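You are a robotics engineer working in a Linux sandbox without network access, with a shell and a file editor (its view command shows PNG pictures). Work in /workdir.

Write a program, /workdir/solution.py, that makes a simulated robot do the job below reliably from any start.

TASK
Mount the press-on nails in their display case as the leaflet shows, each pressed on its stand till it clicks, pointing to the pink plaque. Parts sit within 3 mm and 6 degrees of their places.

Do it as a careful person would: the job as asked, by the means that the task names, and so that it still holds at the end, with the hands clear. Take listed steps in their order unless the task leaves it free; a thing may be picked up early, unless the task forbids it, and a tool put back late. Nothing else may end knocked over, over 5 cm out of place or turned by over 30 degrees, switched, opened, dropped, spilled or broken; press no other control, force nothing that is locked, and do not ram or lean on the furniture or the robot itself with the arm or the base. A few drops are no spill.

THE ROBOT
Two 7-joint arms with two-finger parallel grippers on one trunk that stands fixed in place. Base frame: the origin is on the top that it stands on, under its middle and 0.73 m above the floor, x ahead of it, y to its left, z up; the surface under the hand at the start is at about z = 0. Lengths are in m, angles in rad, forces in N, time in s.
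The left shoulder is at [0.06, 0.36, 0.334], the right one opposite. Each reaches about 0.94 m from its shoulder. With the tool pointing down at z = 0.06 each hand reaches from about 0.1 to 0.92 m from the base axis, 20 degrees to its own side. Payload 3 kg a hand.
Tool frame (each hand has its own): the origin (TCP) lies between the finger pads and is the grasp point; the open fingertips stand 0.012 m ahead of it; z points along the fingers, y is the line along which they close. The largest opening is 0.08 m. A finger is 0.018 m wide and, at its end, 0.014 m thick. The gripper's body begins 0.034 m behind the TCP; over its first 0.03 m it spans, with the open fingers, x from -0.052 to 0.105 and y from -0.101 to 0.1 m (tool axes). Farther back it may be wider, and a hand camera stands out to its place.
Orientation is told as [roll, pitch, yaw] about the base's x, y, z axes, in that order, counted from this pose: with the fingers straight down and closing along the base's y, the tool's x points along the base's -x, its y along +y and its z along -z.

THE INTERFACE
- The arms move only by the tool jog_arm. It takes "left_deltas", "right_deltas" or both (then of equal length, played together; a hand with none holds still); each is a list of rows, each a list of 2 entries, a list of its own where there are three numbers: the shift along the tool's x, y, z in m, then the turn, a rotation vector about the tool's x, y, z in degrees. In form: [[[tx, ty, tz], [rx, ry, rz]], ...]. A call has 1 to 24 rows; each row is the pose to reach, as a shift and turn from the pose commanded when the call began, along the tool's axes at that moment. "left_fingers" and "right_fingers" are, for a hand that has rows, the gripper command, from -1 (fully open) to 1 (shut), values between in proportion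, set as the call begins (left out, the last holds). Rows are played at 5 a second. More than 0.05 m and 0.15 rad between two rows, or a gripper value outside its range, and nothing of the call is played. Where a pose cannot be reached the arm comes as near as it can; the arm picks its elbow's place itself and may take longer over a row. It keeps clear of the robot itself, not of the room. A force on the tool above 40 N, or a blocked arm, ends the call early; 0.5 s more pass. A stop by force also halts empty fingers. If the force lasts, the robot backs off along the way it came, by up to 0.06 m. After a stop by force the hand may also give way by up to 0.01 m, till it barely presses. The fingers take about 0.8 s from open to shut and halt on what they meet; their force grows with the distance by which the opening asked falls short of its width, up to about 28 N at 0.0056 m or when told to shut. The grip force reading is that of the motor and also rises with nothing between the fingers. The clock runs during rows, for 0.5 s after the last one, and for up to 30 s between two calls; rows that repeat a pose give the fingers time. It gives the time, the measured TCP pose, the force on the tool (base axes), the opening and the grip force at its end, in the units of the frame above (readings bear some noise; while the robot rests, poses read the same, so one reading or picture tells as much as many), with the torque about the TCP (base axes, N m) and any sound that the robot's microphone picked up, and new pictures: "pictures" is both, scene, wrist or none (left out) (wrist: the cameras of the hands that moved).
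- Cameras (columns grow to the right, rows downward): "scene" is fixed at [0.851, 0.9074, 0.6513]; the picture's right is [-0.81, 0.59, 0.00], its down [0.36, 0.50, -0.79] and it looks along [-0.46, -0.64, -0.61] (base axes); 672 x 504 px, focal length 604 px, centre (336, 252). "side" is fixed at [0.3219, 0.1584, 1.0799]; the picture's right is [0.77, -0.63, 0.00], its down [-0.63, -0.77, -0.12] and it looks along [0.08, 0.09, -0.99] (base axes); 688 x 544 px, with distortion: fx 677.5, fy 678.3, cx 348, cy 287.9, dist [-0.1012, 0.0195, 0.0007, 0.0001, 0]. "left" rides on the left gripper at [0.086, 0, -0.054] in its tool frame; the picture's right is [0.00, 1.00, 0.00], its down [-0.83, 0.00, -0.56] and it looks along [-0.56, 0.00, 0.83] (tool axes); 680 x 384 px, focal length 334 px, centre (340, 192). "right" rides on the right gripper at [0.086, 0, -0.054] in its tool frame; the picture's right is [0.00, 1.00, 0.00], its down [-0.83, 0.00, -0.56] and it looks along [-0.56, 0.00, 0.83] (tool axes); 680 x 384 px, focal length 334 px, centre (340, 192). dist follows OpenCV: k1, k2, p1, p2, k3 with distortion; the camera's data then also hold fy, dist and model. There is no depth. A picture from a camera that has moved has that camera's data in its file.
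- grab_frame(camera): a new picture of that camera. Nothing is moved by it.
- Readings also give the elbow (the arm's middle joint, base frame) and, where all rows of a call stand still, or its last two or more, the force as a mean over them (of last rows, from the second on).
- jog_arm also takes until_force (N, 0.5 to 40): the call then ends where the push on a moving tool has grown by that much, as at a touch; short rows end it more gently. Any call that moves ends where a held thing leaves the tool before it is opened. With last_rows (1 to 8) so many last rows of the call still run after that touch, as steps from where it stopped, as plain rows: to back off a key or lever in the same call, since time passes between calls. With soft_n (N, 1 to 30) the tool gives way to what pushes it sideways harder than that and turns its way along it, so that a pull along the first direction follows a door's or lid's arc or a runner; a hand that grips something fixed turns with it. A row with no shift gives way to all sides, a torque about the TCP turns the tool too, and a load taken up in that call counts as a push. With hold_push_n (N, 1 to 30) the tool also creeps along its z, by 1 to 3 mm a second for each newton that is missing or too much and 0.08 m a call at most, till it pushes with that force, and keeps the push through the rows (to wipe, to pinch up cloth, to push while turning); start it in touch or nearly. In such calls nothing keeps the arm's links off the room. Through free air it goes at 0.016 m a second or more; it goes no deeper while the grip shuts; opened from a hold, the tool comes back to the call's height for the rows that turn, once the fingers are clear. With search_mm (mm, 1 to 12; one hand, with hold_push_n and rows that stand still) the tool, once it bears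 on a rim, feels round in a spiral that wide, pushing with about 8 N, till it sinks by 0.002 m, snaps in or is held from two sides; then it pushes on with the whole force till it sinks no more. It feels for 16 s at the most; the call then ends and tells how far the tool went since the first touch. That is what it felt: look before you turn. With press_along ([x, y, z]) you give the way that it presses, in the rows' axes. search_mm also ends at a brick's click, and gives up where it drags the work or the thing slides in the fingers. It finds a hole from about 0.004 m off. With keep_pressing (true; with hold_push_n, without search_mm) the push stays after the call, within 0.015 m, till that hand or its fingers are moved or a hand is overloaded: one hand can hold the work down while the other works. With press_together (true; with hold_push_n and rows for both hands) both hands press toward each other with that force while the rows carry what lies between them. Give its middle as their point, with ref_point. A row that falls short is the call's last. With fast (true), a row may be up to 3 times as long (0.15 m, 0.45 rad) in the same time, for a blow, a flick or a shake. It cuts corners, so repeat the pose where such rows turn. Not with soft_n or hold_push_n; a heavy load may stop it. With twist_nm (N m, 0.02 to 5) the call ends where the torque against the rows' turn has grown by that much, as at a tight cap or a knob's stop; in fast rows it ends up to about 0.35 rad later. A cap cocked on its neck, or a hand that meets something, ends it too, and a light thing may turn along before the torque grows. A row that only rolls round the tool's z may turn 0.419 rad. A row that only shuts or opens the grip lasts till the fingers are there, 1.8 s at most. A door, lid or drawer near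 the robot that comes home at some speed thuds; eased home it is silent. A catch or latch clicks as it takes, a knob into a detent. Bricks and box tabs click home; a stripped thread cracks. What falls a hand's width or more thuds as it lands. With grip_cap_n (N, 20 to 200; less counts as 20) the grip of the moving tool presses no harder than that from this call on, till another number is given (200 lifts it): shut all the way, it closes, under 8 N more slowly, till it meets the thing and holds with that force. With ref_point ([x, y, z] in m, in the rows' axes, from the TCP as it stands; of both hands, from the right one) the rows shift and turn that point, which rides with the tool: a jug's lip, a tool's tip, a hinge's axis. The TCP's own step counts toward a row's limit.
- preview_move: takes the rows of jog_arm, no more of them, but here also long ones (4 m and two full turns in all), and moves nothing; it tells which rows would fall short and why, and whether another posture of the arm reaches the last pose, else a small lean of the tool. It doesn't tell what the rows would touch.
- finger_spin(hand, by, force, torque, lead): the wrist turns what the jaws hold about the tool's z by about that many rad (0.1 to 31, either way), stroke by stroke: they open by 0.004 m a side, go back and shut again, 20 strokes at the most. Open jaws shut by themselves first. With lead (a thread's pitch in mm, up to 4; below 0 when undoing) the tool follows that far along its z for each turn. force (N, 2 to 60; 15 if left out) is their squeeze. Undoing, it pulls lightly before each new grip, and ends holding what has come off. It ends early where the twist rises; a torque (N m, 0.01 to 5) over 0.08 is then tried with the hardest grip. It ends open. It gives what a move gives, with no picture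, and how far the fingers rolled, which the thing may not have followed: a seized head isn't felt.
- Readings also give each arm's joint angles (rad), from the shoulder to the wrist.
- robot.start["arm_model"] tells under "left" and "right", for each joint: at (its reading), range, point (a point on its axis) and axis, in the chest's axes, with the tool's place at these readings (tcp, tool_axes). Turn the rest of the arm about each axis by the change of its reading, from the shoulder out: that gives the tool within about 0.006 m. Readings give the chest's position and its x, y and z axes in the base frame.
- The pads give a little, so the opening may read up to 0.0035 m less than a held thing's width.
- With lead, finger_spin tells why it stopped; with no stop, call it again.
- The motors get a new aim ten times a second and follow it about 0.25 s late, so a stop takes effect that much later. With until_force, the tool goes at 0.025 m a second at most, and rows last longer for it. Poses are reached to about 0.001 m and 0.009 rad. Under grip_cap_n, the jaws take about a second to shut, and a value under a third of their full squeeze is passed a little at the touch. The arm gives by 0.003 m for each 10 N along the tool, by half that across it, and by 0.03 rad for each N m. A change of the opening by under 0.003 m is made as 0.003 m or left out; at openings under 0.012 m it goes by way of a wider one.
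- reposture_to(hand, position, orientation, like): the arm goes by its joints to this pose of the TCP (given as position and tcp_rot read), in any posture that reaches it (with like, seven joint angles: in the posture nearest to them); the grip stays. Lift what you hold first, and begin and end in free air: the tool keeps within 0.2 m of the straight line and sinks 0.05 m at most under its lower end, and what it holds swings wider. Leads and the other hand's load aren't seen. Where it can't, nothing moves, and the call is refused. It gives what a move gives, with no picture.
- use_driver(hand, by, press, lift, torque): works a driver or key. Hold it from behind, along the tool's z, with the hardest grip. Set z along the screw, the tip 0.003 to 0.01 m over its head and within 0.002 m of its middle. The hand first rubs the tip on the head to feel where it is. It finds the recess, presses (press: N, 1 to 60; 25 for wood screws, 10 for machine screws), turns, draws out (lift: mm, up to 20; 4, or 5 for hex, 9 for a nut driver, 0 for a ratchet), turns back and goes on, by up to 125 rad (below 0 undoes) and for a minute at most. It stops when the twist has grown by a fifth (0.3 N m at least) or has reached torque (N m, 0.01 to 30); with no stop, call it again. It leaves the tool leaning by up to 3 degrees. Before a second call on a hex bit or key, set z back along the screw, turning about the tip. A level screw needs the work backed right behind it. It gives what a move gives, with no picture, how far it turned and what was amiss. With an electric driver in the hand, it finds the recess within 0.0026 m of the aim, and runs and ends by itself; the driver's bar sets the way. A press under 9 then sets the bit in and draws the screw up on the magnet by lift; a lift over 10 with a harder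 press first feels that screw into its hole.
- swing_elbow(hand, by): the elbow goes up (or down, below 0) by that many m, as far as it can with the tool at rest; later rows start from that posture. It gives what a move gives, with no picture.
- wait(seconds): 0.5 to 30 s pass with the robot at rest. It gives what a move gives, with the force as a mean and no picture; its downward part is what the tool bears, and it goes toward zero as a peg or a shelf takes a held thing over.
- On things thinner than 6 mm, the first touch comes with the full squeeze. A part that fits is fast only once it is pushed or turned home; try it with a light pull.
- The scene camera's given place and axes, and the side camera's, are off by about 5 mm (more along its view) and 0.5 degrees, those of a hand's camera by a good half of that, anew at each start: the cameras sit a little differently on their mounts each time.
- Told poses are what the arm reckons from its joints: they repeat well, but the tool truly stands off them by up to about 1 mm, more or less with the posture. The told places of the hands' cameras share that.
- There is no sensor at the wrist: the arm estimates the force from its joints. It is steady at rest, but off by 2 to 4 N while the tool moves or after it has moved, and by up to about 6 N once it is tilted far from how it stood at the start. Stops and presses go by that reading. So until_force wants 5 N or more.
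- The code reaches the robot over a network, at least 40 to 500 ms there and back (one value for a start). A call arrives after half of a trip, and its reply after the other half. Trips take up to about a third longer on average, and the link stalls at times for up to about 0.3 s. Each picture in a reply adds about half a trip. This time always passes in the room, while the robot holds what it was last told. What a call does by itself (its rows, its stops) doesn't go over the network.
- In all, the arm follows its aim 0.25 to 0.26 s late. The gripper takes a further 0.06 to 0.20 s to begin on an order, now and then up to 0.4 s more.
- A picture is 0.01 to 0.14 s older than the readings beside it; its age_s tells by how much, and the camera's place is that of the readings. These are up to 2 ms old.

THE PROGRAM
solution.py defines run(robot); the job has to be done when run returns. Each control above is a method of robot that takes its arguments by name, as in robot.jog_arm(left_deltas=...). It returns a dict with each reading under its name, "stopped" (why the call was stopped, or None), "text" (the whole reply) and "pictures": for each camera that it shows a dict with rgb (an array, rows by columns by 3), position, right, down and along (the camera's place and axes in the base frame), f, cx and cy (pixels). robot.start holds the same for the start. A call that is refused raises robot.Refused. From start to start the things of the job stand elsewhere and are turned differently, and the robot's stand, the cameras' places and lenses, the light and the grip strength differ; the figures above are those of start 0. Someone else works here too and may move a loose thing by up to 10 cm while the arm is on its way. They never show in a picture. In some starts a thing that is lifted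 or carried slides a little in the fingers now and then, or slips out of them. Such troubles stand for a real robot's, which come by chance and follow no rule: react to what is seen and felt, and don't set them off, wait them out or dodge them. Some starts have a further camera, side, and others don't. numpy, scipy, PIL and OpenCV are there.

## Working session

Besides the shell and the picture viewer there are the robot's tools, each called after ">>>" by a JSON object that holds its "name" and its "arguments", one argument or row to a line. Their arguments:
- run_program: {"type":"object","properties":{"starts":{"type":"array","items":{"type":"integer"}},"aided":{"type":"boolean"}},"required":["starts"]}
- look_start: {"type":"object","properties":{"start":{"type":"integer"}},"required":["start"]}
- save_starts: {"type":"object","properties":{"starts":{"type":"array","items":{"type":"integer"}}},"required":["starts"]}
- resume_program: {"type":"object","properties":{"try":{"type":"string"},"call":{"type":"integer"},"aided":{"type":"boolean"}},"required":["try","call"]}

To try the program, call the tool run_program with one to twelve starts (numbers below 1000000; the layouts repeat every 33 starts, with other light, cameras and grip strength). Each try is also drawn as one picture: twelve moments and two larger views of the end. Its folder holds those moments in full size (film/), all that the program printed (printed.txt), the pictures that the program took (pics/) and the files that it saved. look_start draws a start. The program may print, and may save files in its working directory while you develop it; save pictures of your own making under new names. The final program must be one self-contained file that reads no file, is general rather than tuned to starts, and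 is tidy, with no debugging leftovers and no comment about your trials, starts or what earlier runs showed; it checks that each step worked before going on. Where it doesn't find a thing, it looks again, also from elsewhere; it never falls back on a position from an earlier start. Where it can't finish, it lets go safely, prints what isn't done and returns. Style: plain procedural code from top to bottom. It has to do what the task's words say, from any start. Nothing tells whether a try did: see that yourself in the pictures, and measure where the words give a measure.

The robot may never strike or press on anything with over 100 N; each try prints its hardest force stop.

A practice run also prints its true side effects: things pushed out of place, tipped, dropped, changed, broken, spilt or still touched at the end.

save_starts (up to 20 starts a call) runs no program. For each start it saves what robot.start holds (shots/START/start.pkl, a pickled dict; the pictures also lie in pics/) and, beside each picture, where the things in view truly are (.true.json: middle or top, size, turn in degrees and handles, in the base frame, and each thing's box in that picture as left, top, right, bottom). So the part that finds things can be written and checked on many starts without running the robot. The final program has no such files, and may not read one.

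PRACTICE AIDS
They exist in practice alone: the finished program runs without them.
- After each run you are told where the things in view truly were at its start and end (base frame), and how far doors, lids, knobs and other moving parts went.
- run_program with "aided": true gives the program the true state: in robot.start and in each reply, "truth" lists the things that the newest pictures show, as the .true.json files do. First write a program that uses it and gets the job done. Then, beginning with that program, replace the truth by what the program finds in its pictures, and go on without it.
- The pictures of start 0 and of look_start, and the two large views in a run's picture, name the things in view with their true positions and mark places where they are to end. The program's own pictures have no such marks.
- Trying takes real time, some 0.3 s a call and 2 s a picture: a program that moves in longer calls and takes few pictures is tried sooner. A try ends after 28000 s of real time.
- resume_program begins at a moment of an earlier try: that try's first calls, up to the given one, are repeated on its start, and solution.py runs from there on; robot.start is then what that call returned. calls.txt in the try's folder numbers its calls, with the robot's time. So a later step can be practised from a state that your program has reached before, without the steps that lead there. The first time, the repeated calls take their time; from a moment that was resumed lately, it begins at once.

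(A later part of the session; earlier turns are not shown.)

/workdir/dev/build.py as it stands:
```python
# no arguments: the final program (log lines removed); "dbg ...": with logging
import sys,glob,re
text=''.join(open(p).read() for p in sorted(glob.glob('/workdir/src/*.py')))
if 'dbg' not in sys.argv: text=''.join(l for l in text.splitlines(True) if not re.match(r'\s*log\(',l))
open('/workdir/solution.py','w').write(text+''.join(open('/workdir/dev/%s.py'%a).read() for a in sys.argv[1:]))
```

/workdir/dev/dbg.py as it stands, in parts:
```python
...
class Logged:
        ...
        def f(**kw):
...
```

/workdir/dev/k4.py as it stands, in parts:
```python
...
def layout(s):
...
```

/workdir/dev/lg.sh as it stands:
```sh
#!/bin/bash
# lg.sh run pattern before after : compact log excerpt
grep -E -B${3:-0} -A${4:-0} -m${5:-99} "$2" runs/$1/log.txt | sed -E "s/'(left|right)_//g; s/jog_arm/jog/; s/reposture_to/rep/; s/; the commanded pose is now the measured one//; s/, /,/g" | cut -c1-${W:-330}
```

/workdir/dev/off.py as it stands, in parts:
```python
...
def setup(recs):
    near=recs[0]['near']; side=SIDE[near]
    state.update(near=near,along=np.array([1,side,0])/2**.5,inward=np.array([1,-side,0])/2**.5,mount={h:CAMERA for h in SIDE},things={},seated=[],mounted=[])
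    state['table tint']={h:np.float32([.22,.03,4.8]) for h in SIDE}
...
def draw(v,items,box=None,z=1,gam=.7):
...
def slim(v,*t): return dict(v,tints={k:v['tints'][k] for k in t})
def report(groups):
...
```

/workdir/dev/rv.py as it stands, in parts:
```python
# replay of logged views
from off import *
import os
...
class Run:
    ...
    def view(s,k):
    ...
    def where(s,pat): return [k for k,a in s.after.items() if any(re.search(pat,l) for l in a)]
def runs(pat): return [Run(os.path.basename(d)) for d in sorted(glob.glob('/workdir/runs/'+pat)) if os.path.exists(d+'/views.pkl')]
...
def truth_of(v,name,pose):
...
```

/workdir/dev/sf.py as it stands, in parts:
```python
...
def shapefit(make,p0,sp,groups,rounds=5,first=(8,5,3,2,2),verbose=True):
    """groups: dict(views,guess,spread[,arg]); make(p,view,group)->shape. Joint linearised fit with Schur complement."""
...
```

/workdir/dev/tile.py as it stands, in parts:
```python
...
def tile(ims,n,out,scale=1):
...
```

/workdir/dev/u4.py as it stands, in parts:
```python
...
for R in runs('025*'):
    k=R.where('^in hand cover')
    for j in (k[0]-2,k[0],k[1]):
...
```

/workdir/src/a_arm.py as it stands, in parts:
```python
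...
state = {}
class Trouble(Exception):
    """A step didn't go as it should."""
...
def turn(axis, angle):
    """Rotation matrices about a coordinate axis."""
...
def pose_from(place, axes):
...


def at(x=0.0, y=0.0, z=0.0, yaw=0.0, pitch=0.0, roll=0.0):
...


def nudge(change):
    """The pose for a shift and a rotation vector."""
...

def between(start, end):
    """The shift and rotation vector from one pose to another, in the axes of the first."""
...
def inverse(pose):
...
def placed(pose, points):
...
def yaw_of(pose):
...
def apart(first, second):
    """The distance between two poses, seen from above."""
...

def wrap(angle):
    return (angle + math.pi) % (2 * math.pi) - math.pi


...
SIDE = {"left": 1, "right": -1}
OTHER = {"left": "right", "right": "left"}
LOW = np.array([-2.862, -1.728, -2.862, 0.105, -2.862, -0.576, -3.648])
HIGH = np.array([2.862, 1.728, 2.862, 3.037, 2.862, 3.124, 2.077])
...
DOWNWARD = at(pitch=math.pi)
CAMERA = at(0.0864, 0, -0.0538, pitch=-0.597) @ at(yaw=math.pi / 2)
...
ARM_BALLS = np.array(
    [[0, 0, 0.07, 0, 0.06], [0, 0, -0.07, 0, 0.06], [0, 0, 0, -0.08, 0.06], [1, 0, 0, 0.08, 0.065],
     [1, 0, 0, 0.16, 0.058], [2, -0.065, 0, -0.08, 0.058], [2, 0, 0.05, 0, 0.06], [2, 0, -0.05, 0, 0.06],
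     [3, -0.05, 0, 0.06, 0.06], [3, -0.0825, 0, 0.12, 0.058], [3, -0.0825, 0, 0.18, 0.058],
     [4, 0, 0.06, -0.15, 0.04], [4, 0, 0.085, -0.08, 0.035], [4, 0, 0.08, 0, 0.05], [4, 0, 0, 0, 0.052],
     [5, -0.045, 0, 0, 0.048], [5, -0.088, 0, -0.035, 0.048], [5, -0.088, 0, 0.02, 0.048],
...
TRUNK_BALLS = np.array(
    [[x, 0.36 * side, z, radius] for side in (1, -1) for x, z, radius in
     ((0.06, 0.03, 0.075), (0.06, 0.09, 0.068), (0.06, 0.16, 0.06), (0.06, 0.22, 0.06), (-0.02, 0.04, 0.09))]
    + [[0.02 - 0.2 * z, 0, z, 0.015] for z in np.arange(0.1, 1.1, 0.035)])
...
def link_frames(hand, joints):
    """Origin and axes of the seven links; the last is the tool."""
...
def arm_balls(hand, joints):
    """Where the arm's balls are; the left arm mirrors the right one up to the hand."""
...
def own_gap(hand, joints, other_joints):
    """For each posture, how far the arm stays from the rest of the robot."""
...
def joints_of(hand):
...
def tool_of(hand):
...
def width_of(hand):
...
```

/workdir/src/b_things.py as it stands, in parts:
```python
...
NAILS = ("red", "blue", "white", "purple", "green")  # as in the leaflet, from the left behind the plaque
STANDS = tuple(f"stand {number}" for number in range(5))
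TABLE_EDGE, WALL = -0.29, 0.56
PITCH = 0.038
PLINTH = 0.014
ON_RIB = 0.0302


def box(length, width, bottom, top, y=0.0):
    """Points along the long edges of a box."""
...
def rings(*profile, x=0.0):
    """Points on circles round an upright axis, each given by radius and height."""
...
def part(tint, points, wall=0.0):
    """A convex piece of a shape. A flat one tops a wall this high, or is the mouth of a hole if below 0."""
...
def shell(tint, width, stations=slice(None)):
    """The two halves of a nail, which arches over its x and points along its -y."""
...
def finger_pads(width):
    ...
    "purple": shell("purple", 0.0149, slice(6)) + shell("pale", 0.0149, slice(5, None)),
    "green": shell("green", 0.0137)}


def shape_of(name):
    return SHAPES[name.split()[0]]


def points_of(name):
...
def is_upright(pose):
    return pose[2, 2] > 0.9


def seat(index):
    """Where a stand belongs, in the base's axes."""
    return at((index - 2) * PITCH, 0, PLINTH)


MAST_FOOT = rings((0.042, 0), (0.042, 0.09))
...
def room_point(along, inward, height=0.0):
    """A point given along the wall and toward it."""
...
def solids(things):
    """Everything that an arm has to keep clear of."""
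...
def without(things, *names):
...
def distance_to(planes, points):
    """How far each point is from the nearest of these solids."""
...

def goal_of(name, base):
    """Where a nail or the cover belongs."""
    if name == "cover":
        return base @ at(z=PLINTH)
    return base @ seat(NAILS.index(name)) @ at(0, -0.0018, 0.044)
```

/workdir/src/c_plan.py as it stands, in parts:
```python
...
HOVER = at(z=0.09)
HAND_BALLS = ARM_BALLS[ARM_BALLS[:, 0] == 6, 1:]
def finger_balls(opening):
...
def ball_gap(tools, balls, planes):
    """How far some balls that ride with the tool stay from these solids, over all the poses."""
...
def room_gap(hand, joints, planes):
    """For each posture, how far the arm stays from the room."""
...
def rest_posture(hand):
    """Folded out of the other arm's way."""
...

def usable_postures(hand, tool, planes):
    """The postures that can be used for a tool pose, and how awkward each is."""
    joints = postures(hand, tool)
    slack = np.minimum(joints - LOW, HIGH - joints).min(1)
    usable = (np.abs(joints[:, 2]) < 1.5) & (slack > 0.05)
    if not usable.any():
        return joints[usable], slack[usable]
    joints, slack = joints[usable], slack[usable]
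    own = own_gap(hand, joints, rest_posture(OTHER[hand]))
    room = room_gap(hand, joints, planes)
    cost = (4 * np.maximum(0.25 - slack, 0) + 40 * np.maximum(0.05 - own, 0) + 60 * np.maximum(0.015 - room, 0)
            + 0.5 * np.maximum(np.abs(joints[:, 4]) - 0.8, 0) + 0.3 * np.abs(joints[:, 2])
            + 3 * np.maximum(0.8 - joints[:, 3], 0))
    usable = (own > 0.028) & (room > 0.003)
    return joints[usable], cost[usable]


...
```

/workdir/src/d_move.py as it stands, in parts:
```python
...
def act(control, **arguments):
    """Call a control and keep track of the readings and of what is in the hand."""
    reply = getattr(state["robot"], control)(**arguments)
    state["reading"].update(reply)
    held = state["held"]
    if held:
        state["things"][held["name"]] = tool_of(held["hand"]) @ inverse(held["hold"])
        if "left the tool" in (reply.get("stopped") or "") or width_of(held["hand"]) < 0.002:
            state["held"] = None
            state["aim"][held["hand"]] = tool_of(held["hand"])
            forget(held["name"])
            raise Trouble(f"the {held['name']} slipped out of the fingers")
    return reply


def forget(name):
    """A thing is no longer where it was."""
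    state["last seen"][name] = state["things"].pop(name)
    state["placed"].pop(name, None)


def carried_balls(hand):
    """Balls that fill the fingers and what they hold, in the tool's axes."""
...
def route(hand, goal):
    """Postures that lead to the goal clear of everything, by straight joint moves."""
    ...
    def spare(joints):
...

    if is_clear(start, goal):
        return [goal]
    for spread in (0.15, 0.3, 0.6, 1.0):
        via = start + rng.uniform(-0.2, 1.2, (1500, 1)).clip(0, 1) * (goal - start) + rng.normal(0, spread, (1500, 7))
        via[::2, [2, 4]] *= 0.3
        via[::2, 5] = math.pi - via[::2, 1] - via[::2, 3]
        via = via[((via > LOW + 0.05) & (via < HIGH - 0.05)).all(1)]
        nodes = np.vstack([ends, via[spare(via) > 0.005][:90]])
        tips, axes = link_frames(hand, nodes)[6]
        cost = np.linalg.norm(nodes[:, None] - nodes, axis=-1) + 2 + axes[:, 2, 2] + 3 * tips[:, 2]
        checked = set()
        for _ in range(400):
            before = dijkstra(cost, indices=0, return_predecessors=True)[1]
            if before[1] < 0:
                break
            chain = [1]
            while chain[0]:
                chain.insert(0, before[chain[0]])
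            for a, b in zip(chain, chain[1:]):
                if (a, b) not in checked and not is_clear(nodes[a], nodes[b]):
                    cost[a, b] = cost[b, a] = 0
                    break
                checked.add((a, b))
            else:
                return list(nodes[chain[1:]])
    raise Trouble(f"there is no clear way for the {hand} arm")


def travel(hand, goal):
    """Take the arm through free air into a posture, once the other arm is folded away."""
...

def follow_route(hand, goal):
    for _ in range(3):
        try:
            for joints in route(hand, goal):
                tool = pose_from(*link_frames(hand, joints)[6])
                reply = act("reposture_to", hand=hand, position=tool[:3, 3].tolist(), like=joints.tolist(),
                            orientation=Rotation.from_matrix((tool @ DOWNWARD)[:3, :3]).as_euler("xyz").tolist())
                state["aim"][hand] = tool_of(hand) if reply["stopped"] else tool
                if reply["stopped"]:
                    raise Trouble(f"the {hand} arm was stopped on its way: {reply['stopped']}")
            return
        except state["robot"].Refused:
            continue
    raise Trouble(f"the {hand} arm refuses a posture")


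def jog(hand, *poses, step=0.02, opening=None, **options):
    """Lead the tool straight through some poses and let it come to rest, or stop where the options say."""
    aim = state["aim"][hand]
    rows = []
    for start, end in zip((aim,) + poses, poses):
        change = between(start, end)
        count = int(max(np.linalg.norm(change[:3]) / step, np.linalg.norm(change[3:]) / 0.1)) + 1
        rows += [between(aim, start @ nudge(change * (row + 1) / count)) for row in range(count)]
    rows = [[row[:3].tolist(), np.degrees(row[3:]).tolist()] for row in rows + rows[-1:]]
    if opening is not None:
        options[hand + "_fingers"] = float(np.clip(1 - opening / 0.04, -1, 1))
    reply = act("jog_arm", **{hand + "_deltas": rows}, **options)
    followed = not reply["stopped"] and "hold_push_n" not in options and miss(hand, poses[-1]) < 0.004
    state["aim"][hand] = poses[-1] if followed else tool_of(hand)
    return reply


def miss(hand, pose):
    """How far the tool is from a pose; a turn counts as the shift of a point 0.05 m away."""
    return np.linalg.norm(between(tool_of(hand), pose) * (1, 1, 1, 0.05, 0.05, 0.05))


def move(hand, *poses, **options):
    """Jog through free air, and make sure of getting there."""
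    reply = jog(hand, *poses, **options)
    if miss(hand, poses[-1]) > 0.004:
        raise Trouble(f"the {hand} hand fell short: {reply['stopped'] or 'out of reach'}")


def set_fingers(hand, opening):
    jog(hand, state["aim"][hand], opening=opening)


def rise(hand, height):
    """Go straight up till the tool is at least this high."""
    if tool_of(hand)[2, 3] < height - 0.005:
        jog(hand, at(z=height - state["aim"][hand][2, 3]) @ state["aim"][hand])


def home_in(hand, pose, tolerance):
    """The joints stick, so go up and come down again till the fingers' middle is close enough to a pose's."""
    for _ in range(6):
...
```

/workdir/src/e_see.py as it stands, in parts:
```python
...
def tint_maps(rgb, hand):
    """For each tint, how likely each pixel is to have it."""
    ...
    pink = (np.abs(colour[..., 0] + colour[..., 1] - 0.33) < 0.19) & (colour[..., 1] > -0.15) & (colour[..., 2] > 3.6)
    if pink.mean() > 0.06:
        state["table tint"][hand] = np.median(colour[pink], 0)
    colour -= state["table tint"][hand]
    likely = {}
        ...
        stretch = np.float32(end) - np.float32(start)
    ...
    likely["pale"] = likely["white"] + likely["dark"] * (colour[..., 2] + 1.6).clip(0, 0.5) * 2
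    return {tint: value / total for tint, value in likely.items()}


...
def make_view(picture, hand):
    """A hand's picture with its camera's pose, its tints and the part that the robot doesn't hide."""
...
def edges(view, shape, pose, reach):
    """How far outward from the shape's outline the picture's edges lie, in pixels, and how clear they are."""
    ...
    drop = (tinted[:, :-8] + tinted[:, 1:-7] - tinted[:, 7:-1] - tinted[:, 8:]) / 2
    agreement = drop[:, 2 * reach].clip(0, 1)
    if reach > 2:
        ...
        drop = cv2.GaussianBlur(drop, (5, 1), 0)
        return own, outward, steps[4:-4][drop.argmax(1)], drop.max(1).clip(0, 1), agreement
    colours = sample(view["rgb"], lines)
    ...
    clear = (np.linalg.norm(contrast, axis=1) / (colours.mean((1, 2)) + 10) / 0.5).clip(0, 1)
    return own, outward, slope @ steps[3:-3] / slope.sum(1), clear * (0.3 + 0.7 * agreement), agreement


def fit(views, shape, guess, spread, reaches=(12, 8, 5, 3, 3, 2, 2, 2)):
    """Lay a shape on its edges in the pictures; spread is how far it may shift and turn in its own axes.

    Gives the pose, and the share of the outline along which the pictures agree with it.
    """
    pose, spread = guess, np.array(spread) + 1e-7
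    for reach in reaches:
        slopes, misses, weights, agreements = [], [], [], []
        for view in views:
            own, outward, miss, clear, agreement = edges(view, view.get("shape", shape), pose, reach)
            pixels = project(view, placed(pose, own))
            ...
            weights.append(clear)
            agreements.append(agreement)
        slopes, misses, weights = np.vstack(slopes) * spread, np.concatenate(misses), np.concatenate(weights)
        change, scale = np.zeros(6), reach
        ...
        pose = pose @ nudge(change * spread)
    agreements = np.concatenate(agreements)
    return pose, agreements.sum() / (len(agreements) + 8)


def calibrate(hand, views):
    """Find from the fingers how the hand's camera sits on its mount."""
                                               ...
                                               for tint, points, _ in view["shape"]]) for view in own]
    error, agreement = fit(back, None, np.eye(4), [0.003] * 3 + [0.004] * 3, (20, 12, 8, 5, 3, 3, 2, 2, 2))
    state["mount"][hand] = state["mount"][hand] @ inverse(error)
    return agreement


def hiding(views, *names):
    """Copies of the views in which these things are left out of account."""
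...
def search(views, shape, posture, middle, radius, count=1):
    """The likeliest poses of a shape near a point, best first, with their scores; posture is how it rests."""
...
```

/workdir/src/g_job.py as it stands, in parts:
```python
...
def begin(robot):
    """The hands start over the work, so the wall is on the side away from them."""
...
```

```bash
cd /workdir; cat dev/sf.py; python3 - <<'E'
p='src/e_see.py'; s=open(p).read()
s=s.replace('''    if pink.mean() > 0.06:
''','''    if pink.mean() > 0.06 and not is_held("cover"):
''')
s=s.replace('''    return {tint: value / total for tint, value in likely.items()}
''','''    likely["rim"] = total * ((cv2.morphologyEx(colour[..., 1], cv2.MORPH_BLACKHAT, np.ones((15, 15))) - 0.04) / 0.08).clip(0, 1)
    return {tint: value / total for tint, value in likely.items()}
''')
open(p,'w').write(s)
p='src/d_move.py'; s=open(p).read()
s=s.replace('''def forget(name):''','''def is_held(name):
    return bool(state["held"]) and state["held"]["name"] == name


def forget(name):''')
s=s.replace('''    followed = not reply["stopped"] and "hold_push_n" not in options and miss(hand, poses[-1]) < 0.004
    state["aim"][hand] = poses[-1] if followed else tool_of(hand)
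''','''    state["aim"][hand] = tool_of(hand) if reply["stopped"] or "out of reach" in reply["text"] else poses[-1]
''')
s=s.replace('''def follow_route(hand, goal):
    for _ in range(3):
        try:
            for joints in route(hand, goal):
                tool = pose_from(*link_frames(hand, joints)[6])
                reply = act("reposture_to", hand=hand, position=tool[:3, 3].tolist(), like=joints.tolist(),
                            orientation=Rotation.from_matrix((tool @ DOWNWARD)[:3, :3]).as_euler("xyz").tolist())
                state["aim"][hand] = tool_of(hand) if reply["stopped"] else tool
                if reply["stopped"]:
                    raise Trouble(f"the {hand} arm was stopped on its way: {reply['stopped']}")
            return
        except state["robot"].Refused:
            continue
    raise Trouble(f"the {hand} arm refuses a posture")
''','''def follow_route(hand, goal):
    """A leg that the robot refuses is gone in halves."""
    legs = route(hand, goal)
    while legs:
        tool = pose_from(*link_frames(hand, legs[0])[6])
        try:
            reply = act("reposture_to", hand=hand, position=tool[:3, 3].tolist(), like=legs[0].tolist(),
                        orientation=Rotation.from_matrix((tool @ DOWNWARD)[:3, :3]).as_euler("xyz").tolist())
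        except state["robot"].Refused:
            if np.abs(legs[0] - joints_of(hand)).max() < 0.3 or len(legs) > 12:
                raise Trouble(f"the {hand} arm refuses a posture") from None
            legs.insert(0, (legs[0] + joints_of(hand)) / 2)
            continue
        state["aim"][hand] = tool_of(hand) if reply["stopped"] else tool
        if reply["stopped"]:
            raise Trouble(f"the {hand} arm was stopped on its way: {reply['stopped']}")
        legs.pop(0)
''')
open(p,'w').write(s)
E
cd dev; cat > u5.py <<'E'
from rv import *
src=open('sf.py').read().replace('from off import *',''); exec(src)
C=[]
for R in runs('025*'):
    k=R.where('^in hand cover')
    for js in ((k[0]-2,k[0]-1),(k[0],),(k[1],)):
        vs=[R.view(j) for j in js]; p=state['things']['cover']; t,e=truth_of(vs[0],'cover',p); tr=at(*-e/1000)@p
        C.append(dict(views=[slim(v,'rim','cover') for v in vs],guess=tr,true=tr,spread=[.001,.001,.0005,.002,.005,.01]))
def mk(p,v,G):
    L,W,t,h=p
    return [part('rim',box(L,t,0,h,s*(W-t)/2)) for s in (1,-1)]+[part('rim',box(t,W,0,h)+(s*(L-t)/2,0,0)) for s in (1,-1)]
p=shapefit(mk,np.array([.21,.054,.002,.003]),[.001,.001,.001,.001],C,6,(8,5,3,3,2,2))
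print(p*1000); print(report(C))
ims=[]
for G in C[:6]:
    v=G['views'][0]; ims+=[draw(v,[(mk(p,0,0),G['pose'])],(200,0,280,384),1),cv2.cvtColor(np.uint8(255*v['tints']['rim'][:,200:480]),cv2.COLOR_GRAY2BGR)]
tile(ims,6,'a.png')
E
python3 u5.py
```

```text
from off import *
def shapefit(make,p0,sp,groups,rounds=5,first=(8,5,3,2,2),verbose=True):
    """groups: dict(views,guess,spread[,arg]); make(p,view,group)->shape. Joint linearised fit with Schur complement."""
    p=np.array(p0,float); sp=np.array(sp,float)+1e-9
    for it in range(rounds):
        H=np.eye(len(p)); g=-(p-p0)/sp; R=[]; A=[]
        reach=(5,3,2,2,2,2,2,2,2,2)[it]
        for G in groups:
            vs=[dict(v,shape=make(p,v,G)) for v in G['views']]
            spread=np.array(G['spread'])+1e-7
            pose,ag=fit(vs,None,G['guess'],spread,first); G['pose']=pose; G['ag']=ag; A.append(ag)
            J=[];K=[];M=[];W=[]
            for v in vs:
                own,out,miss,clear,_=edges(v,v['shape'],pose,reach)
                if not len(own): continue
                _,_,parts=outline(v,v['shape'],pose)
                pix=project(v,placed(pose,own))
                J.append(np.stack([((project(v,placed(pose@nudge(1e-5*a),own))-pix)*out).sum(1) for a in np.eye(6)],1)/1e-5*spread)
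                def dist(q):
                    d=np.zeros(len(pix))
                    for i,(_,pts,_) in enumerate(make(q,v,G)):
                        m=parts==i
                        if not m.any(): continue
                        P=project(v,placed(pose,pts)); c=cv2.convexHull(P.astype('f'),returnPoints=False).ravel(); C=P[c]; s=np.roll(C,-1,0)-C
                        n=s[:,::-1]*(1,-1)/(np.linalg.norm(s,axis=1)[:,None]+1e-9)
                        d[m]=-(pix[m]@n.T-(C*n).sum(1)).max(1)
                    return d
                K.append(np.stack([(dist(p+.02*sp*a)-dist(p-.02*sp*a))/.04 for a in np.eye(len(p))],1)); M.append(miss); W.append(clear)
            if not J: continue
            J,K,M,W=np.vstack(J),np.vstack(K),np.concatenate(M),np.concatenate(W)
            w=W/(1+(M/(reach/2.))**2)**2/2; R.append(np.average(np.abs(M),weights=W+1e-9))
            Hjj=J.T*w@J+np.eye(6); Hkj=K.T*w@J; gj=J.T*w@M-between(G['guess'],pose)/spread
            H+=K.T*w@K-Hkj@np.linalg.solve(Hjj,Hkj.T); g+=K.T*w@M-Hkj@np.linalg.solve(Hjj,gj)
        p=p+np.linalg.solve(H,g)*sp
        if verbose: print(it,'res %.3f ag %.2f'%(np.mean(R),np.mean(A)),p*1000)
    print('sd',np.sqrt(np.diag(np.linalg.inv(H)))*sp*1000)
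    return p
0 res 1.083 ag 0.57 [209.53  53.73   2.57   3.35]
1 res 0.431 ag 0.73 [209.63  53.72   2.65   3.41]
2 res 0.384 ag 0.75 [209.96  54.09   2.88   2.99]
3 res 0.335 ag 0.75 [210.11  54.25   2.99   2.82]
4 res 0.351 ag 0.75 [210.21  54.34   3.05   2.74]
5 res 0.341 ag 0.75 [210.23  54.37   3.08   2.71]
sd [0.62 0.1  0.05 0.08]
[210.23  54.37   3.08   2.71]
toward camera, lateral, z, yaw, ag: mean [-0.1  -0.08  0.04  0.01  0.75] sd [0.2  0.34 0.12 0.09 0.04] max [0.42 0.73 0.25 0.2  0.84] min ag 0.69
[[-0.12  0.08  0.01 -0.04  0.75]
 [-0.31  0.15 -0.03 -0.    0.76]
 [-0.31  0.13  0.25 -0.11  0.78]
 [ 0.24  0.49 -0.01  0.03  0.72]
 [ 0.13 -0.45 -0.14  0.07  0.8 ]
 [ 0.14  0.22  0.08  0.04  0.84]
 [-0.19 -0.41 -0.03 -0.2   0.69]
 [-0.25 -0.35  0.01  0.14  0.72]
 [-0.02  0.24  0.19  0.16  0.73]
 [-0.16 -0.23  0.13  0.04  0.73]
 [-0.42 -0.12  0.19  0.    0.79]
 [ 0.12 -0.73 -0.12  0.03  0.73]]
```

View /workdir/dev/a.png

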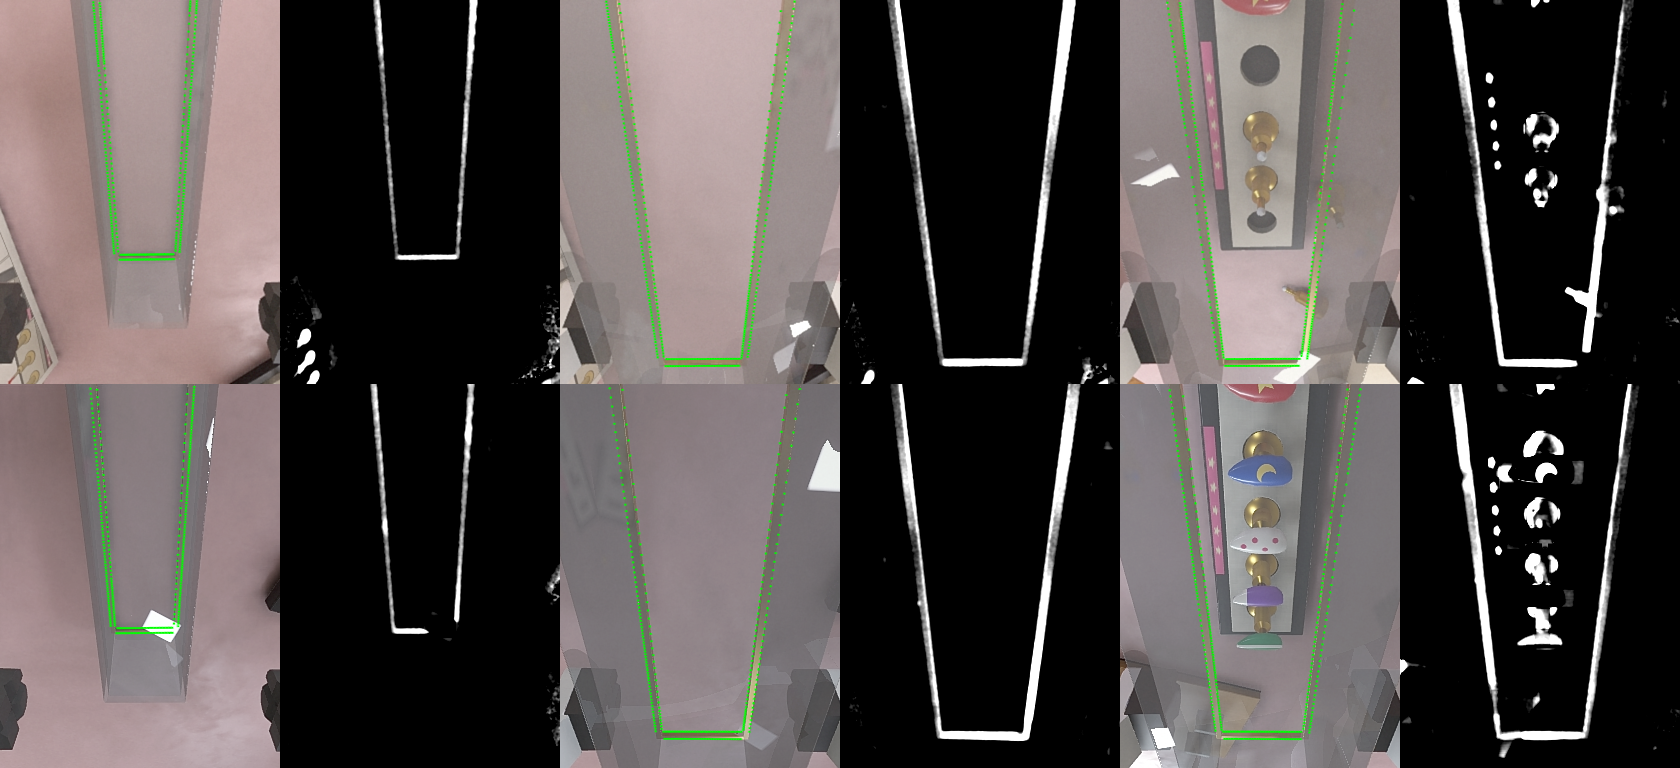

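```bash
cd /workdir; python3 - <<'E'
p='src/b_things.py'; s=open(p).read()
s=s.replace('''def shape_of(name):''','''COVER_RIM = ([part("rim", box(0.2102, 0.003, 0, 0.0027, side * 0.0257)) for side in (1, -1)]
             + [part("rim", box(0.003, 0.0544, 0, 0.0027) + (side * 0.1036, 0, 0)) for side in (1, -1)])


def shape_of(name):''').replace('''shell("green", 0.0137)}


COVER''','''shell("green", 0.0137)}
COVER''')
open(p,'w').write(s)
E
cat > dev/exp_gap.py <<'E'
def _run(robot):
    begin(robot); near=state['near']; s=SIDE[near]
    for hand in SIDE: rise(hand,.34)
    state['things']={'leaflet':at(.75,0,0,math.pi/2)}; planes=solids(state['things'])
    for h,c,ang in ((near,(.06,.36*s),-s*1.0),(near,(.06,.36*s),-s*.2),(OTHER[near],(.06,.36*s),-s*1.1),(near,(0,0),s*.6),(OTHER[near],(0,0),0)):
        d=np.array([math.cos(ang),math.sin(ang),0]); out=[]
        for yaw in np.arange(0,6.2,math.pi/3):
            for lean in (0,):
                for R in (.2,.23,.26):
                    tool=at(*(np.r_[c,.125]+R*d),ang+yaw,lean)@DOWNWARD
                    q,cost=usable_postures(h,tool,planes)
                    if len(q): break
                else: continue
                try: travel(h,q[cost.argmin()])
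                except Trouble as e: out.append('X'); continue
                r=jog(h,at(*(-(R-.07)*d))@tool,until_force=8,step=.01)
                q=joints_of(h); g=own_gap(h,q[None],joints_of(OTHER[h]))[0]
                C=arm_balls(h,q); O=np.vstack([TRUNK_BALLS,np.c_[arm_balls(OTHER[h],joints_of(OTHER[h])),ARM_BALLS[:,4]]])
                D=np.linalg.norm(C[4:,None]-O[:,:3],axis=-1)-ARM_BALLS[4:,4,None]-O[:,3]; i,j=np.unravel_index(D.argmin(),D.shape)
                why='F' if r['stopped'] else 'B' if 'body' in r['text'] else 'J' if 'joint' in r['text'].split('out of reach')[-1][:120] and 'out of reach' in r['text'] else '-'
                out.append('%s y%.0f R%.0f g%.0f(%d,%d)'%(why,math.degrees(yaw),1000*np.linalg.norm(tool_of(h)[:2,3]-c),1000*g,i+4,j))
                jog(h,tool)
        print(h[0],c,'%.1f'%ang,' | '.join(out))
E
python3 dev/build.py dbg exp_gap
```

```text
(no output)
```

>>> {"name": "run_program", "arguments": {
  "starts": [16]
}}

```text
start 16: the program ran to its end; ended at 327 s after 116 calls; force stops 1, the hardest at 50 N; side effects: none; picture: runs/028_start16/film.png
truly, at the start (base frame, m): nail display base middle [0.363, -0.196, 0.011], turned -127.0 degrees; nail stand middle [0.22, -0.172, 0.023], turned -147.0 degrees; nail stand middle [0.311, -0.107, 0.023], turned -79.0 degrees; nail stand middle [0.123, -0.06, 0.023], turned 92.0 degrees; nail stand middle [0.169, -0.324, 0.023], turned 39.0 degrees; nail stand middle [0.092, -0.114, 0.023], turned -102.0 degrees; clear cover middle [0.588, -0.258, 0.034], turned -41.0 degrees; red nail tip middle [0.475, -0.438, 0.03], turned -59.0 degrees; blue nail tip middle [0.429, -0.537, 0.03], turned -59.0 degrees; white nail tip middle [0.391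, -0.467, 0.03], turned 121.0 degrees; purple nail tip middle [0.5, -0.474, 0.03], turned 121.0 degrees; green nail tip middle [0.409, -0.503, 0.031], turned -59.0 degrees; leaflet middle [0.618, 0.033, 0.133], turned -54.0 degrees; nail drying block middle [0.453, -0.476, 0.016], turned -59.0 degrees
truly, at the end (base frame, m): nail display base middle [0.363, -0.196, 0.011], turned -127.0 degrees; nail stand middle [0.221, -0.172, 0.023], turned -146.0 degrees; nail stand middle [0.311, -0.107, 0.023], turned -79.0 degrees; nail stand middle [0.123, -0.06, 0.023], turned 92.0 degrees; nail stand middle [0.169, -0.324, 0.023], turned 39.0 degrees; nail stand middle [0.092, -0.114, 0.023], turned -102.0 degrees; clear cover middle [0.588, -0.258, 0.034], turned -41.0 degrees; red nail tip middle [0.475, -0.438, 0.03], turned -59.0 degrees; blue nail tip middle [0.429, -0.537, 0.03], turned -59.0 degrees; white nail tip middle [0.391, -0.467, 0.03], turned 121.0 degrees; purple nail tip middle [0.5, -0.474, 0.03], turned 121.0 degrees; green nail tip middle [0.409, -0.503, 0.031], turned -59.0 degrees; leaflet middle [0.618, 0.033, 0.133], turned -54.0 degrees
r (0.06, -0.36) 1.0 B y0 R198 g24(23,7) | B y60 R191 g19(28,8) | B y120 R181 g14(28,8) | B y180 R180 g15(20,7) | B y240 R184 g16(24,8) | X
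r (0.06, -0.36) 0.2 B y0 R198 g24(23,7) | B y60 R191 g18(28,8) | B y120 R170 g11(28,8) | B y180 R182 g15(20,7) | B y240 R184 g17(24,8) | X
l (0.06, -0.36) 1.1 - y0 R177 g6(23,7) | B y60 R164 g13(17,39) | X | - y180 R166 g15(17,39) | - y240 R166 g15(17,39) | - y300 R166 g16(17,39)
r (0, 0) -0.6 B y0 R112 g-3(23,12) | - y60 R70 g10(28,12) | B y120 R86 g3(14,16) | - y180 R70 g13(20,12) | - y240 R70 g8(14,16) | B y300 R87 g5(24,13)
l (0, 0) 0.0 B y0 R108 g-4(23,12) | B y60 R135 g3(13,16) | - y120 R70 g2(28,13) | - y180 R70 g15(20,12) | - y240 R70 g3(24,13) | - y300 R70 g2(24,13)
calls 116 pics 0 real 241 cpu 3
```

```bash
cd /workdir; W=380 dev/lg.sh 028_start16 "stopped|REFUSED" 1 0 8; grep -o "out of reach.*" runs/028_start16/log.txt | sed -E 's/[0-9]+(\.[0-9]+)?/N/g' | cut -c1-170 | sort | uniq -c
```

```text
25 rep r {'position': [0.194,-0.156,0.128],'like': [2.267,-0.119,-1.065,2.772,2.656,-0.369,-1.012]} -> 58.8 [0.1941,-0.1554,0.1281] [0.103,-0.054,-0.481] F [-0.1,0.8,-0.1] w 0.08 [2.267,-0.119,-1.066,2.773,2.655,-0.368,-1.014] []
26 rep {'position': [0.168,-0.192,0.125],'like': [2.26,-0.179,-1.108,2.831,2.741,-0.422,-1.568]} REFUSED it found no way there; nothing moved
27 rep r {'position': [0.182,-0.174,0.126],'like': [2.263,-0.149,-1.087,2.802,2.698,-0.395,-1.291]} -> 60.6 [0.182,-0.1744,0.1258] [0.045,-0.042,-0.267] F [-0.2,1.0,-0.2] w 0.08 [2.276,-0.154,-1.091,2.806,2.677,-0.394,-1.26] []
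28 rep {'position': [0.168,-0.192,0.125],'like': [2.26,-0.179,-1.108,2.831,2.741,-0.422,-1.568]} REFUSED it found no way there; nothing moved
29 rep r {'position': [0.175,-0.183,0.125],'like': [2.268,-0.167,-1.1,2.818,2.709,-0.408,-1.414]} -> 62.1 [0.1749,-0.1831,0.1248] [0.021,-0.026,-0.157] F [0.9,1.1,0.2] w 0.08 [2.295,-0.175,-1.114,2.824,2.679,-0.408,-1.374] []
30 rep {'position': [0.168,-0.192,0.125],'like': [2.26,-0.179,-1.108,2.831,2.741,-0.422,-1.568]} REFUSED it found no way there; nothing moved
--
51 rep r {'position': [0.319,-0.269,0.134],'like': [1.379,-0.164,-0.876,2.773,2.607,-0.269,-1.231]} -> 111.4 [0.3191,-0.2681,0.1341] [0.23,-0.049,-0.92] F [0.1,1.4,-0.4] w 0.08 [1.419,-0.171,-0.899,2.777,2.566,-0.276,-1.176] []
52 rep {'position': [0.256,-0.32,0.125],'like': [1.46,-0.179,-1.108,2.831,2.741,-0.422,-1.568]} REFUSED it found no way there; nothing moved
53 rep r {'position': [0.289,-0.298,0.128],'like': [1.439,-0.175,-1.004,2.804,2.654,-0.349,-1.372]} -> 113.0 [0.2887,-0.2983,0.1281] [0.112,-0.044,-0.88] F [0.5,0.7,0.6] w 0.08 [1.464,-0.19,-1.016,2.812,2.611,-0.354,-1.325] []
54 rep {'position': [0.256,-0.32,0.125],'like': [1.46,-0.179,-1.108,2.831,2.741,-0.422,-1.568]} REFUSED it found no way there; nothing moved
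--
63 jog l {deltas': (3,[[-0.0182,-0.0312,0.0005],[-0.1146,-0.0,-0.0113]])} -> 136.9 [0.15,-0.1817,0.1246] [-0.002,0.0,2.147] F [-1.1,-0.9,0.0] w 0.08 [1.297,0.332,0.106,2.225,-0.065,0.586,-2.684] []
64 rep l {'position': [0.259,-0.109,0.046],'like': [1.224,0.46,-0.05,2.277,0.065,0.498,-2.346]} -> 138.6 [0.24,-0.1259,0.0604] [-0.035,-0.063,2.693] F [-0.9,0.7,3.5] w 0.08 [1.248,0.435,-0.03,2.271,0.066,0.508,-2.431] ['stopped (left hand): the force on the tool passed its limit at 50 N (the readings are from after the stop)']
      4 out of reach, approached as far as the arm can: row N (row N: the arm would meet the other arm; short by N m and N rad)']
     16 out of reach, approached as far as the arm can: row N (row N: the arm would meet the robot's body; short by N m and N rad)"]
```

```bash
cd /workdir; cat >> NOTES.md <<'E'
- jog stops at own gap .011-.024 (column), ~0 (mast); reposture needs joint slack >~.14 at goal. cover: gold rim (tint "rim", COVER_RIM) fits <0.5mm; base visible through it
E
python3 - <<'E'
p='src/b_things.py'; s=open(p).read()
i=s.index('def goal_of(')
s=s[:i]+'''def floor_under(point, planes):
    """The height of what lies below a point."""
    heights = np.arange(0, point[2], 0.0005)
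    return heights[distance_to(planes, np.outer(heights, (0, 0, 1)) + point * (1, 1, 0)) <= 0].max(initial=0)


def place_of(name):
    """Where a nail or the cover belongs, in the base's axes."""
    return at(z=PLINTH) if name == "cover" else seat(NAILS.index(name)) @ at(0, -0.0018, 0.044)
'''
s=s.replace('''ON_RIB = 0.0302
''','''ON_RIB = 0.0302
LYING = at(z=0.0107, pitch=1.8)
''')
s=s.replace('''    "green": shell("green", 0.0137)}''','''    "green": shell("green", 0.0137)}''')
open(p,'w').write(s)

p='src/a_arm.py'; s=open(p).read()
s=s.replace('''def wrap(angle):''','''def difference(first, second):
    """How far one pose is from another; a turn counts as the shift of a point 0.05 m away."""
    return np.linalg.norm(between(first, second) * (1, 1, 1, 0.05, 0.05, 0.05))


def turned(pose, count):
    """A pose at several turns about the upright line through it."""
    return [pose_from(pose[:3, 3], turn(2, yaw) @ pose[:3, :3]) for yaw in np.linspace(0, 2 * math.pi, count, endpoint=False)]


def wrap(angle):''')
open(p,'w').write(s)

p='src/d_move.py'; s=open(p).read()
s=s.replace('''        nodes = np.vstack([ends, via[spare(via) > 0.005][:90]])
''','''        nodes = np.vstack([ends, via[(spare(via) > 0.005) & (link_frames(hand, via)[6][0][:, 2] > 0.11)][:90]])
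''')
s=s.replace('''            if np.abs(legs[0] - joints_of(hand)).max() < 0.3 or len(legs) > 12:
                raise Trouble(f"the {hand} arm refuses a posture") from None
            legs.insert(0, (legs[0] + joints_of(hand)) / 2)
            continue
''','''            if np.abs(legs[0] - joints_of(hand)).max() > 0.4 and len(legs) < 12:
                legs.insert(0, (legs[0] + joints_of(hand)) / 2)
            else:
                move(hand, tool)
                legs.pop(0)
            continue
''')
i=s.index('def miss(hand'); j=s.index('def set_fingers')
s=s[:i]+'''def move(hand, *poses, **options):
    """Jog through free air, and make sure of getting there."""
    reply = jog(hand, *poses, **options)
    if difference(tool_of(hand), poses[-1]) > 0.004:
        state["failed"].append((hand, poses[-1]))
        raise Trouble(f"the {hand} hand fell short: {reply['stopped'] or 'out of reach'}")


def touch_down(hand, depth, force=7):
    """Sink slowly till the tool meets something, by this depth at most; tells whether it did."""
    goal = at(z=-depth) @ state["aim"][hand]
    reply = jog(hand, goal, step=max(0.003, depth / 22), until_force=force)
    if "out of reach" in reply["text"] and not reply["stopped"] and difference(tool_of(hand), goal) > 0.007:
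        state["failed"].append((hand, goal))
        raise Trouble(f"the {hand} hand can't get low enough")
    return bool(reply["stopped"])


'''+s[j:]
s=s.replace('''    raise Trouble(f"there is no clear way for the {hand} arm")''','''    state["failed"].append((hand, pose_from(*link_frames(hand, goal)[6])))
    raise Trouble(f"there is no clear way for the {hand} arm")''')
open(p,'w').write(s)

p='src/e_see.py'; s=open(p).read()
s=s.replace('''    """Lay a shape on its edges in the pictures; spread is how far it may shift and turn in its own axes.

    Gives the pose, and the share of the outline along which the pictures agree with it.
    """
''','''    """Lay a shape on its edges in the pictures; spread is how far it may shift and turn in its own axes."""
''')
s=s.replace("slopes, misses, weights, agreements = [], [], [], []","slopes, misses, weights = [], [], []")
s=s.replace('own, outward, miss, clear, agreement = edges(view, view.get("shape", shape), pose, reach)','own, outward, miss, clear, _ = edges(view, view.get("shape", shape), pose, reach)')
s=s.replace("            agreements.append(agreement)\n","")
s=s.replace('''    agreements = np.concatenate(agreements)
    return pose, agreements.sum() / (len(agreements) + 8)
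''','''    return pose


def agreement(views, shape, pose):
    """The share of a shape's outline along which the pictures agree with it."""
    shares = np.concatenate([edges(view, view.get("shape", shape), pose, 2)[4] for view in views])
    return shares.sum() / (len(shares) + 8)
''')
s=s.replace("    agreement = drop[:, 2 * reach].clip(0, 1)","    agreeing = drop[:, 2 * reach].clip(0, 1)").replace("drop.max(1).clip(0, 1), agreement","drop.max(1).clip(0, 1), agreeing").replace("clear * (0.3 + 0.7 * agreement), agreement","clear * (0.3 + 0.7 * agreeing), agreeing")
s=s.replace("    error, agreement = fit(back,","    error = fit(back,").replace("    return agreement\n","    return agreement(back, None, error)\n")
open(p,'w').write(s)

p='src/c_plan.py'; s=open(p).read()
i=s.index('def usable_postures')
s=s[:i]+'''def usable_postures(hand, tool, planes, least_slack=0.14, least_gap=0.028):
    """The postures that can be used for a tool pose, and how awkward each is."""
    joints = postures(hand, tool)
    slack = np.minimum(joints - LOW, HIGH - joints).min(1)
    usable = (np.abs(joints[:, 2]) < 1.5) & (slack > least_slack)
    if not usable.any():
        return joints[usable], slack[usable]
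    joints, slack = joints[usable], slack[usable]
    own = own_gap(hand, joints, rest_posture(OTHER[hand]))
    room = room_gap(hand, joints, planes)
    cost = (4 * np.maximum(0.25 - slack, 0) + 40 * np.maximum(0.05 - own, 0) + 60 * np.maximum(0.015 - room, 0)
            + 0.5 * np.maximum(np.abs(joints[:, 4]) - 0.8, 0) + 0.3 * np.abs(joints[:, 2])
            + 3 * np.maximum(0.8 - joints[:, 3], 0))
    cost += 4 * sum(other == hand and apart(pose, tool) < 0.015 and np.trace(pose[:3, :3].T @ tool[:3, :3]) > 2.99
                    for other, pose in state["failed"])
    usable = (own > least_gap) & (room > 0.003)
    return joints[usable], cost[usable]


def reach(hand, tool, planes, opening):
    """The cost of working at a pose, and the posture from which to go down to it."""
    way = [at(z=rise) @ tool for rise in (0, 0.03, 0.06)]
    fingers = ball_gap(way, finger_balls(opening), planes)
    if fingers < 0.0005 or ball_gap(way, HAND_BALLS, planes) < 0.003:
        return np.inf, None
    low, low_cost = usable_postures(hand, tool, planes, 0.05, 0.023)
    high, high_cost = usable_postures(hand, HOVER @ tool, planes) if len(low) else (low, low_cost)
    if not len(high):
        return np.inf, None
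    change = np.abs(low[:, None] - high).max(-1)
    cost = low_cost[:, None] + 0.5 * high_cost + 2 * np.maximum(change - 0.3, 0)
    return cost.min() + 60 * max(0.008 - fingers, 0), high[cost.min(0).argmin()]


def finger_drop(tool):
    """How far the fingertips reach below the tool's origin."""
    return -(finger_pads(0)[0][1] * (1, 0, 1) @ tool[2, :3]).min()


def width_across(name):
    """The width of a thing where it is gripped."""
    return 2 * points_of(name)[:, 0].max() if name in NAILS else {"cover": 0.054, "base": 0.0695, "rack": 0.004}.get(name, 0.012)


def holds(name, pose, planes):
    """The ways to hold a thing as it rests: what each costs, the tool's pose in the thing's axes, the opening before."""
    lengthwise, opening, leans = pose[:3, 0], min(width_across(name) + 0.022, 0.08), (0, 0.25, -0.2)
    if name in NAILS:
        grips, lengthwise, opening = [(0, at(0, 0.002, -0.003))], pose[:3, 1], width_across(name) + 0.008
        leans = (0, 0.15, -0.15, 0.3, -0.3, 0.45, -0.42, 0.6)
    elif name in STANDS and is_upright(pose):
        grips, leans = [(0, at(z=0.021))], (0, 0.25, -0.25, 0.5, -0.45, 0.75)
    elif name in STANDS:
        grips, lengthwise, leans = [(0, at(z=0.018))], pose[:3, 2], (-0.42, -0.3, -0.15, 0, 0.3, 0.6)
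    elif name == "cover":
        grips = [(30 * abs(x), at(x, 0, 0.052)) for x in (0, -0.03, 0.03, -0.06, 0.06)]
    elif name == "base":
        grips = [(10 * abs(x), at(x, 0, 0.009)) for x in (0, -0.05, 0.05, -0.09, 0.09)]
    else:
        grips, lengthwise = [(0, rib @ at(z=-0.007)) for rib in state["free ribs"]], pose[:3, :3] @ state["rib way"]
    found = []
    for extra, grip in grips:
        point = (pose @ grip)[:3, 3]
        for yaw in math.atan2(lengthwise[1], lengthwise[0]) + np.array([0, math.pi]):
            floor = max(floor_under(placed(at(*point, yaw), (0, side * opening / 2, 0)), planes) for side in (1, -1))
            for lean in leans:
                tool = at(*point, yaw, lean) @ DOWNWARD @ at(z=-0.004)
                tool[2, 3] = max(tool[2, 3], floor + finger_drop(tool) + 0.001)
                found.append((extra + 3 * abs(lean), inverse(pose) @ tool, opening))
    return found


def alike(name, pose):
    """The poses in which a thing is just as it is in this one."""
    return turned(pose, 16 if name in STANDS and is_upright(pose) else 2 if name == "cover" else 1)


def cheapest(hand, poses, hold, planes, opening):
    """Of some poses of a held thing, the handiest: its cost, the posture above it and the pose."""
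    return min(((*reach(hand, pose @ hold, planes, opening), pose) for pose in poses), key=lambda option: option[0])


def obstacles(name, goal, things):
    """The solids for a hand that takes a thing to a goal: neither the thing nor the stand that it goes on."""
    return solids({other: pose for other, pose in things.items()
                   if other != name and (other not in STANDS or name not in NAILS or apart(pose, goal) > 0.005)})


def plan_transfer(name, goals, things, limit=np.inf):
    """The handiest way to take a thing to one of some goals, if there is one that costs less than the limit."""
    planes = obstacles(name, goals[0], things)
    ways = holds(name, things[name], planes)
    if len(alike(name, things[name])) > 1:
        ways = [way for way in ways if way[1][0, 0] < 0]
    options = [(extra + 0.6 * (hand != state["near"]), hand, hold, opening) for hand in SIDE for extra, hold, opening in ways]
    best = {"cost": np.inf}
    for extra, hand, hold, opening in sorted(options, key=lambda option: option[0]):
        if extra + 0.3 > min(best["cost"], limit):
            break
        pick, joints, pose = cheapest(hand, alike(name, things[name]), hold, planes, opening)
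        if extra + pick < min(best["cost"], limit):
            put, _, goal = cheapest(hand, goals, hold, planes, opening - 0.002)
            if extra + pick + put < min(best["cost"], limit):
                best = {"cost": extra + pick + put, "name": name, "hand": hand, "hold": hold, "opening": opening,
                        "joints": joints, "pose": pose, "goal": goal}
    return best


def free_spots(name, room, count):
    """Places on the table near a thing that are this far from everything else."""
    things = state["things"]
    spots = np.array([room_point(along, inward, 0.005) for along in np.arange(0.05, 0.85, 0.04)
                      for inward in np.arange(TABLE_EDGE + 0.14, 0.32, 0.04)])
    feet = np.linalg.norm(spots[:, None, :2] - TRUNK_BALLS[[0, 5, 10], :2], axis=-1).min(1)
    lack = np.maximum(room - distance_to(solids(without(things, name)), spots), 0) + np.maximum(0.3 - feet, 0) / 2
    cost = 10 * lack + np.linalg.norm(spots - things[name][:3, 3], axis=1)
    found = []
    for _ in range(count):
        found.append(at(*spots[cost.argmin(), :2]))
        cost[np.linalg.norm(spots - spots[cost.argmin()], axis=1) < 0.09] = np.inf
    return found


def moved_to(name, pose):
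    """The things as they would be with one of them elsewhere; nails on the rack go with it."""
    things = state["things"]
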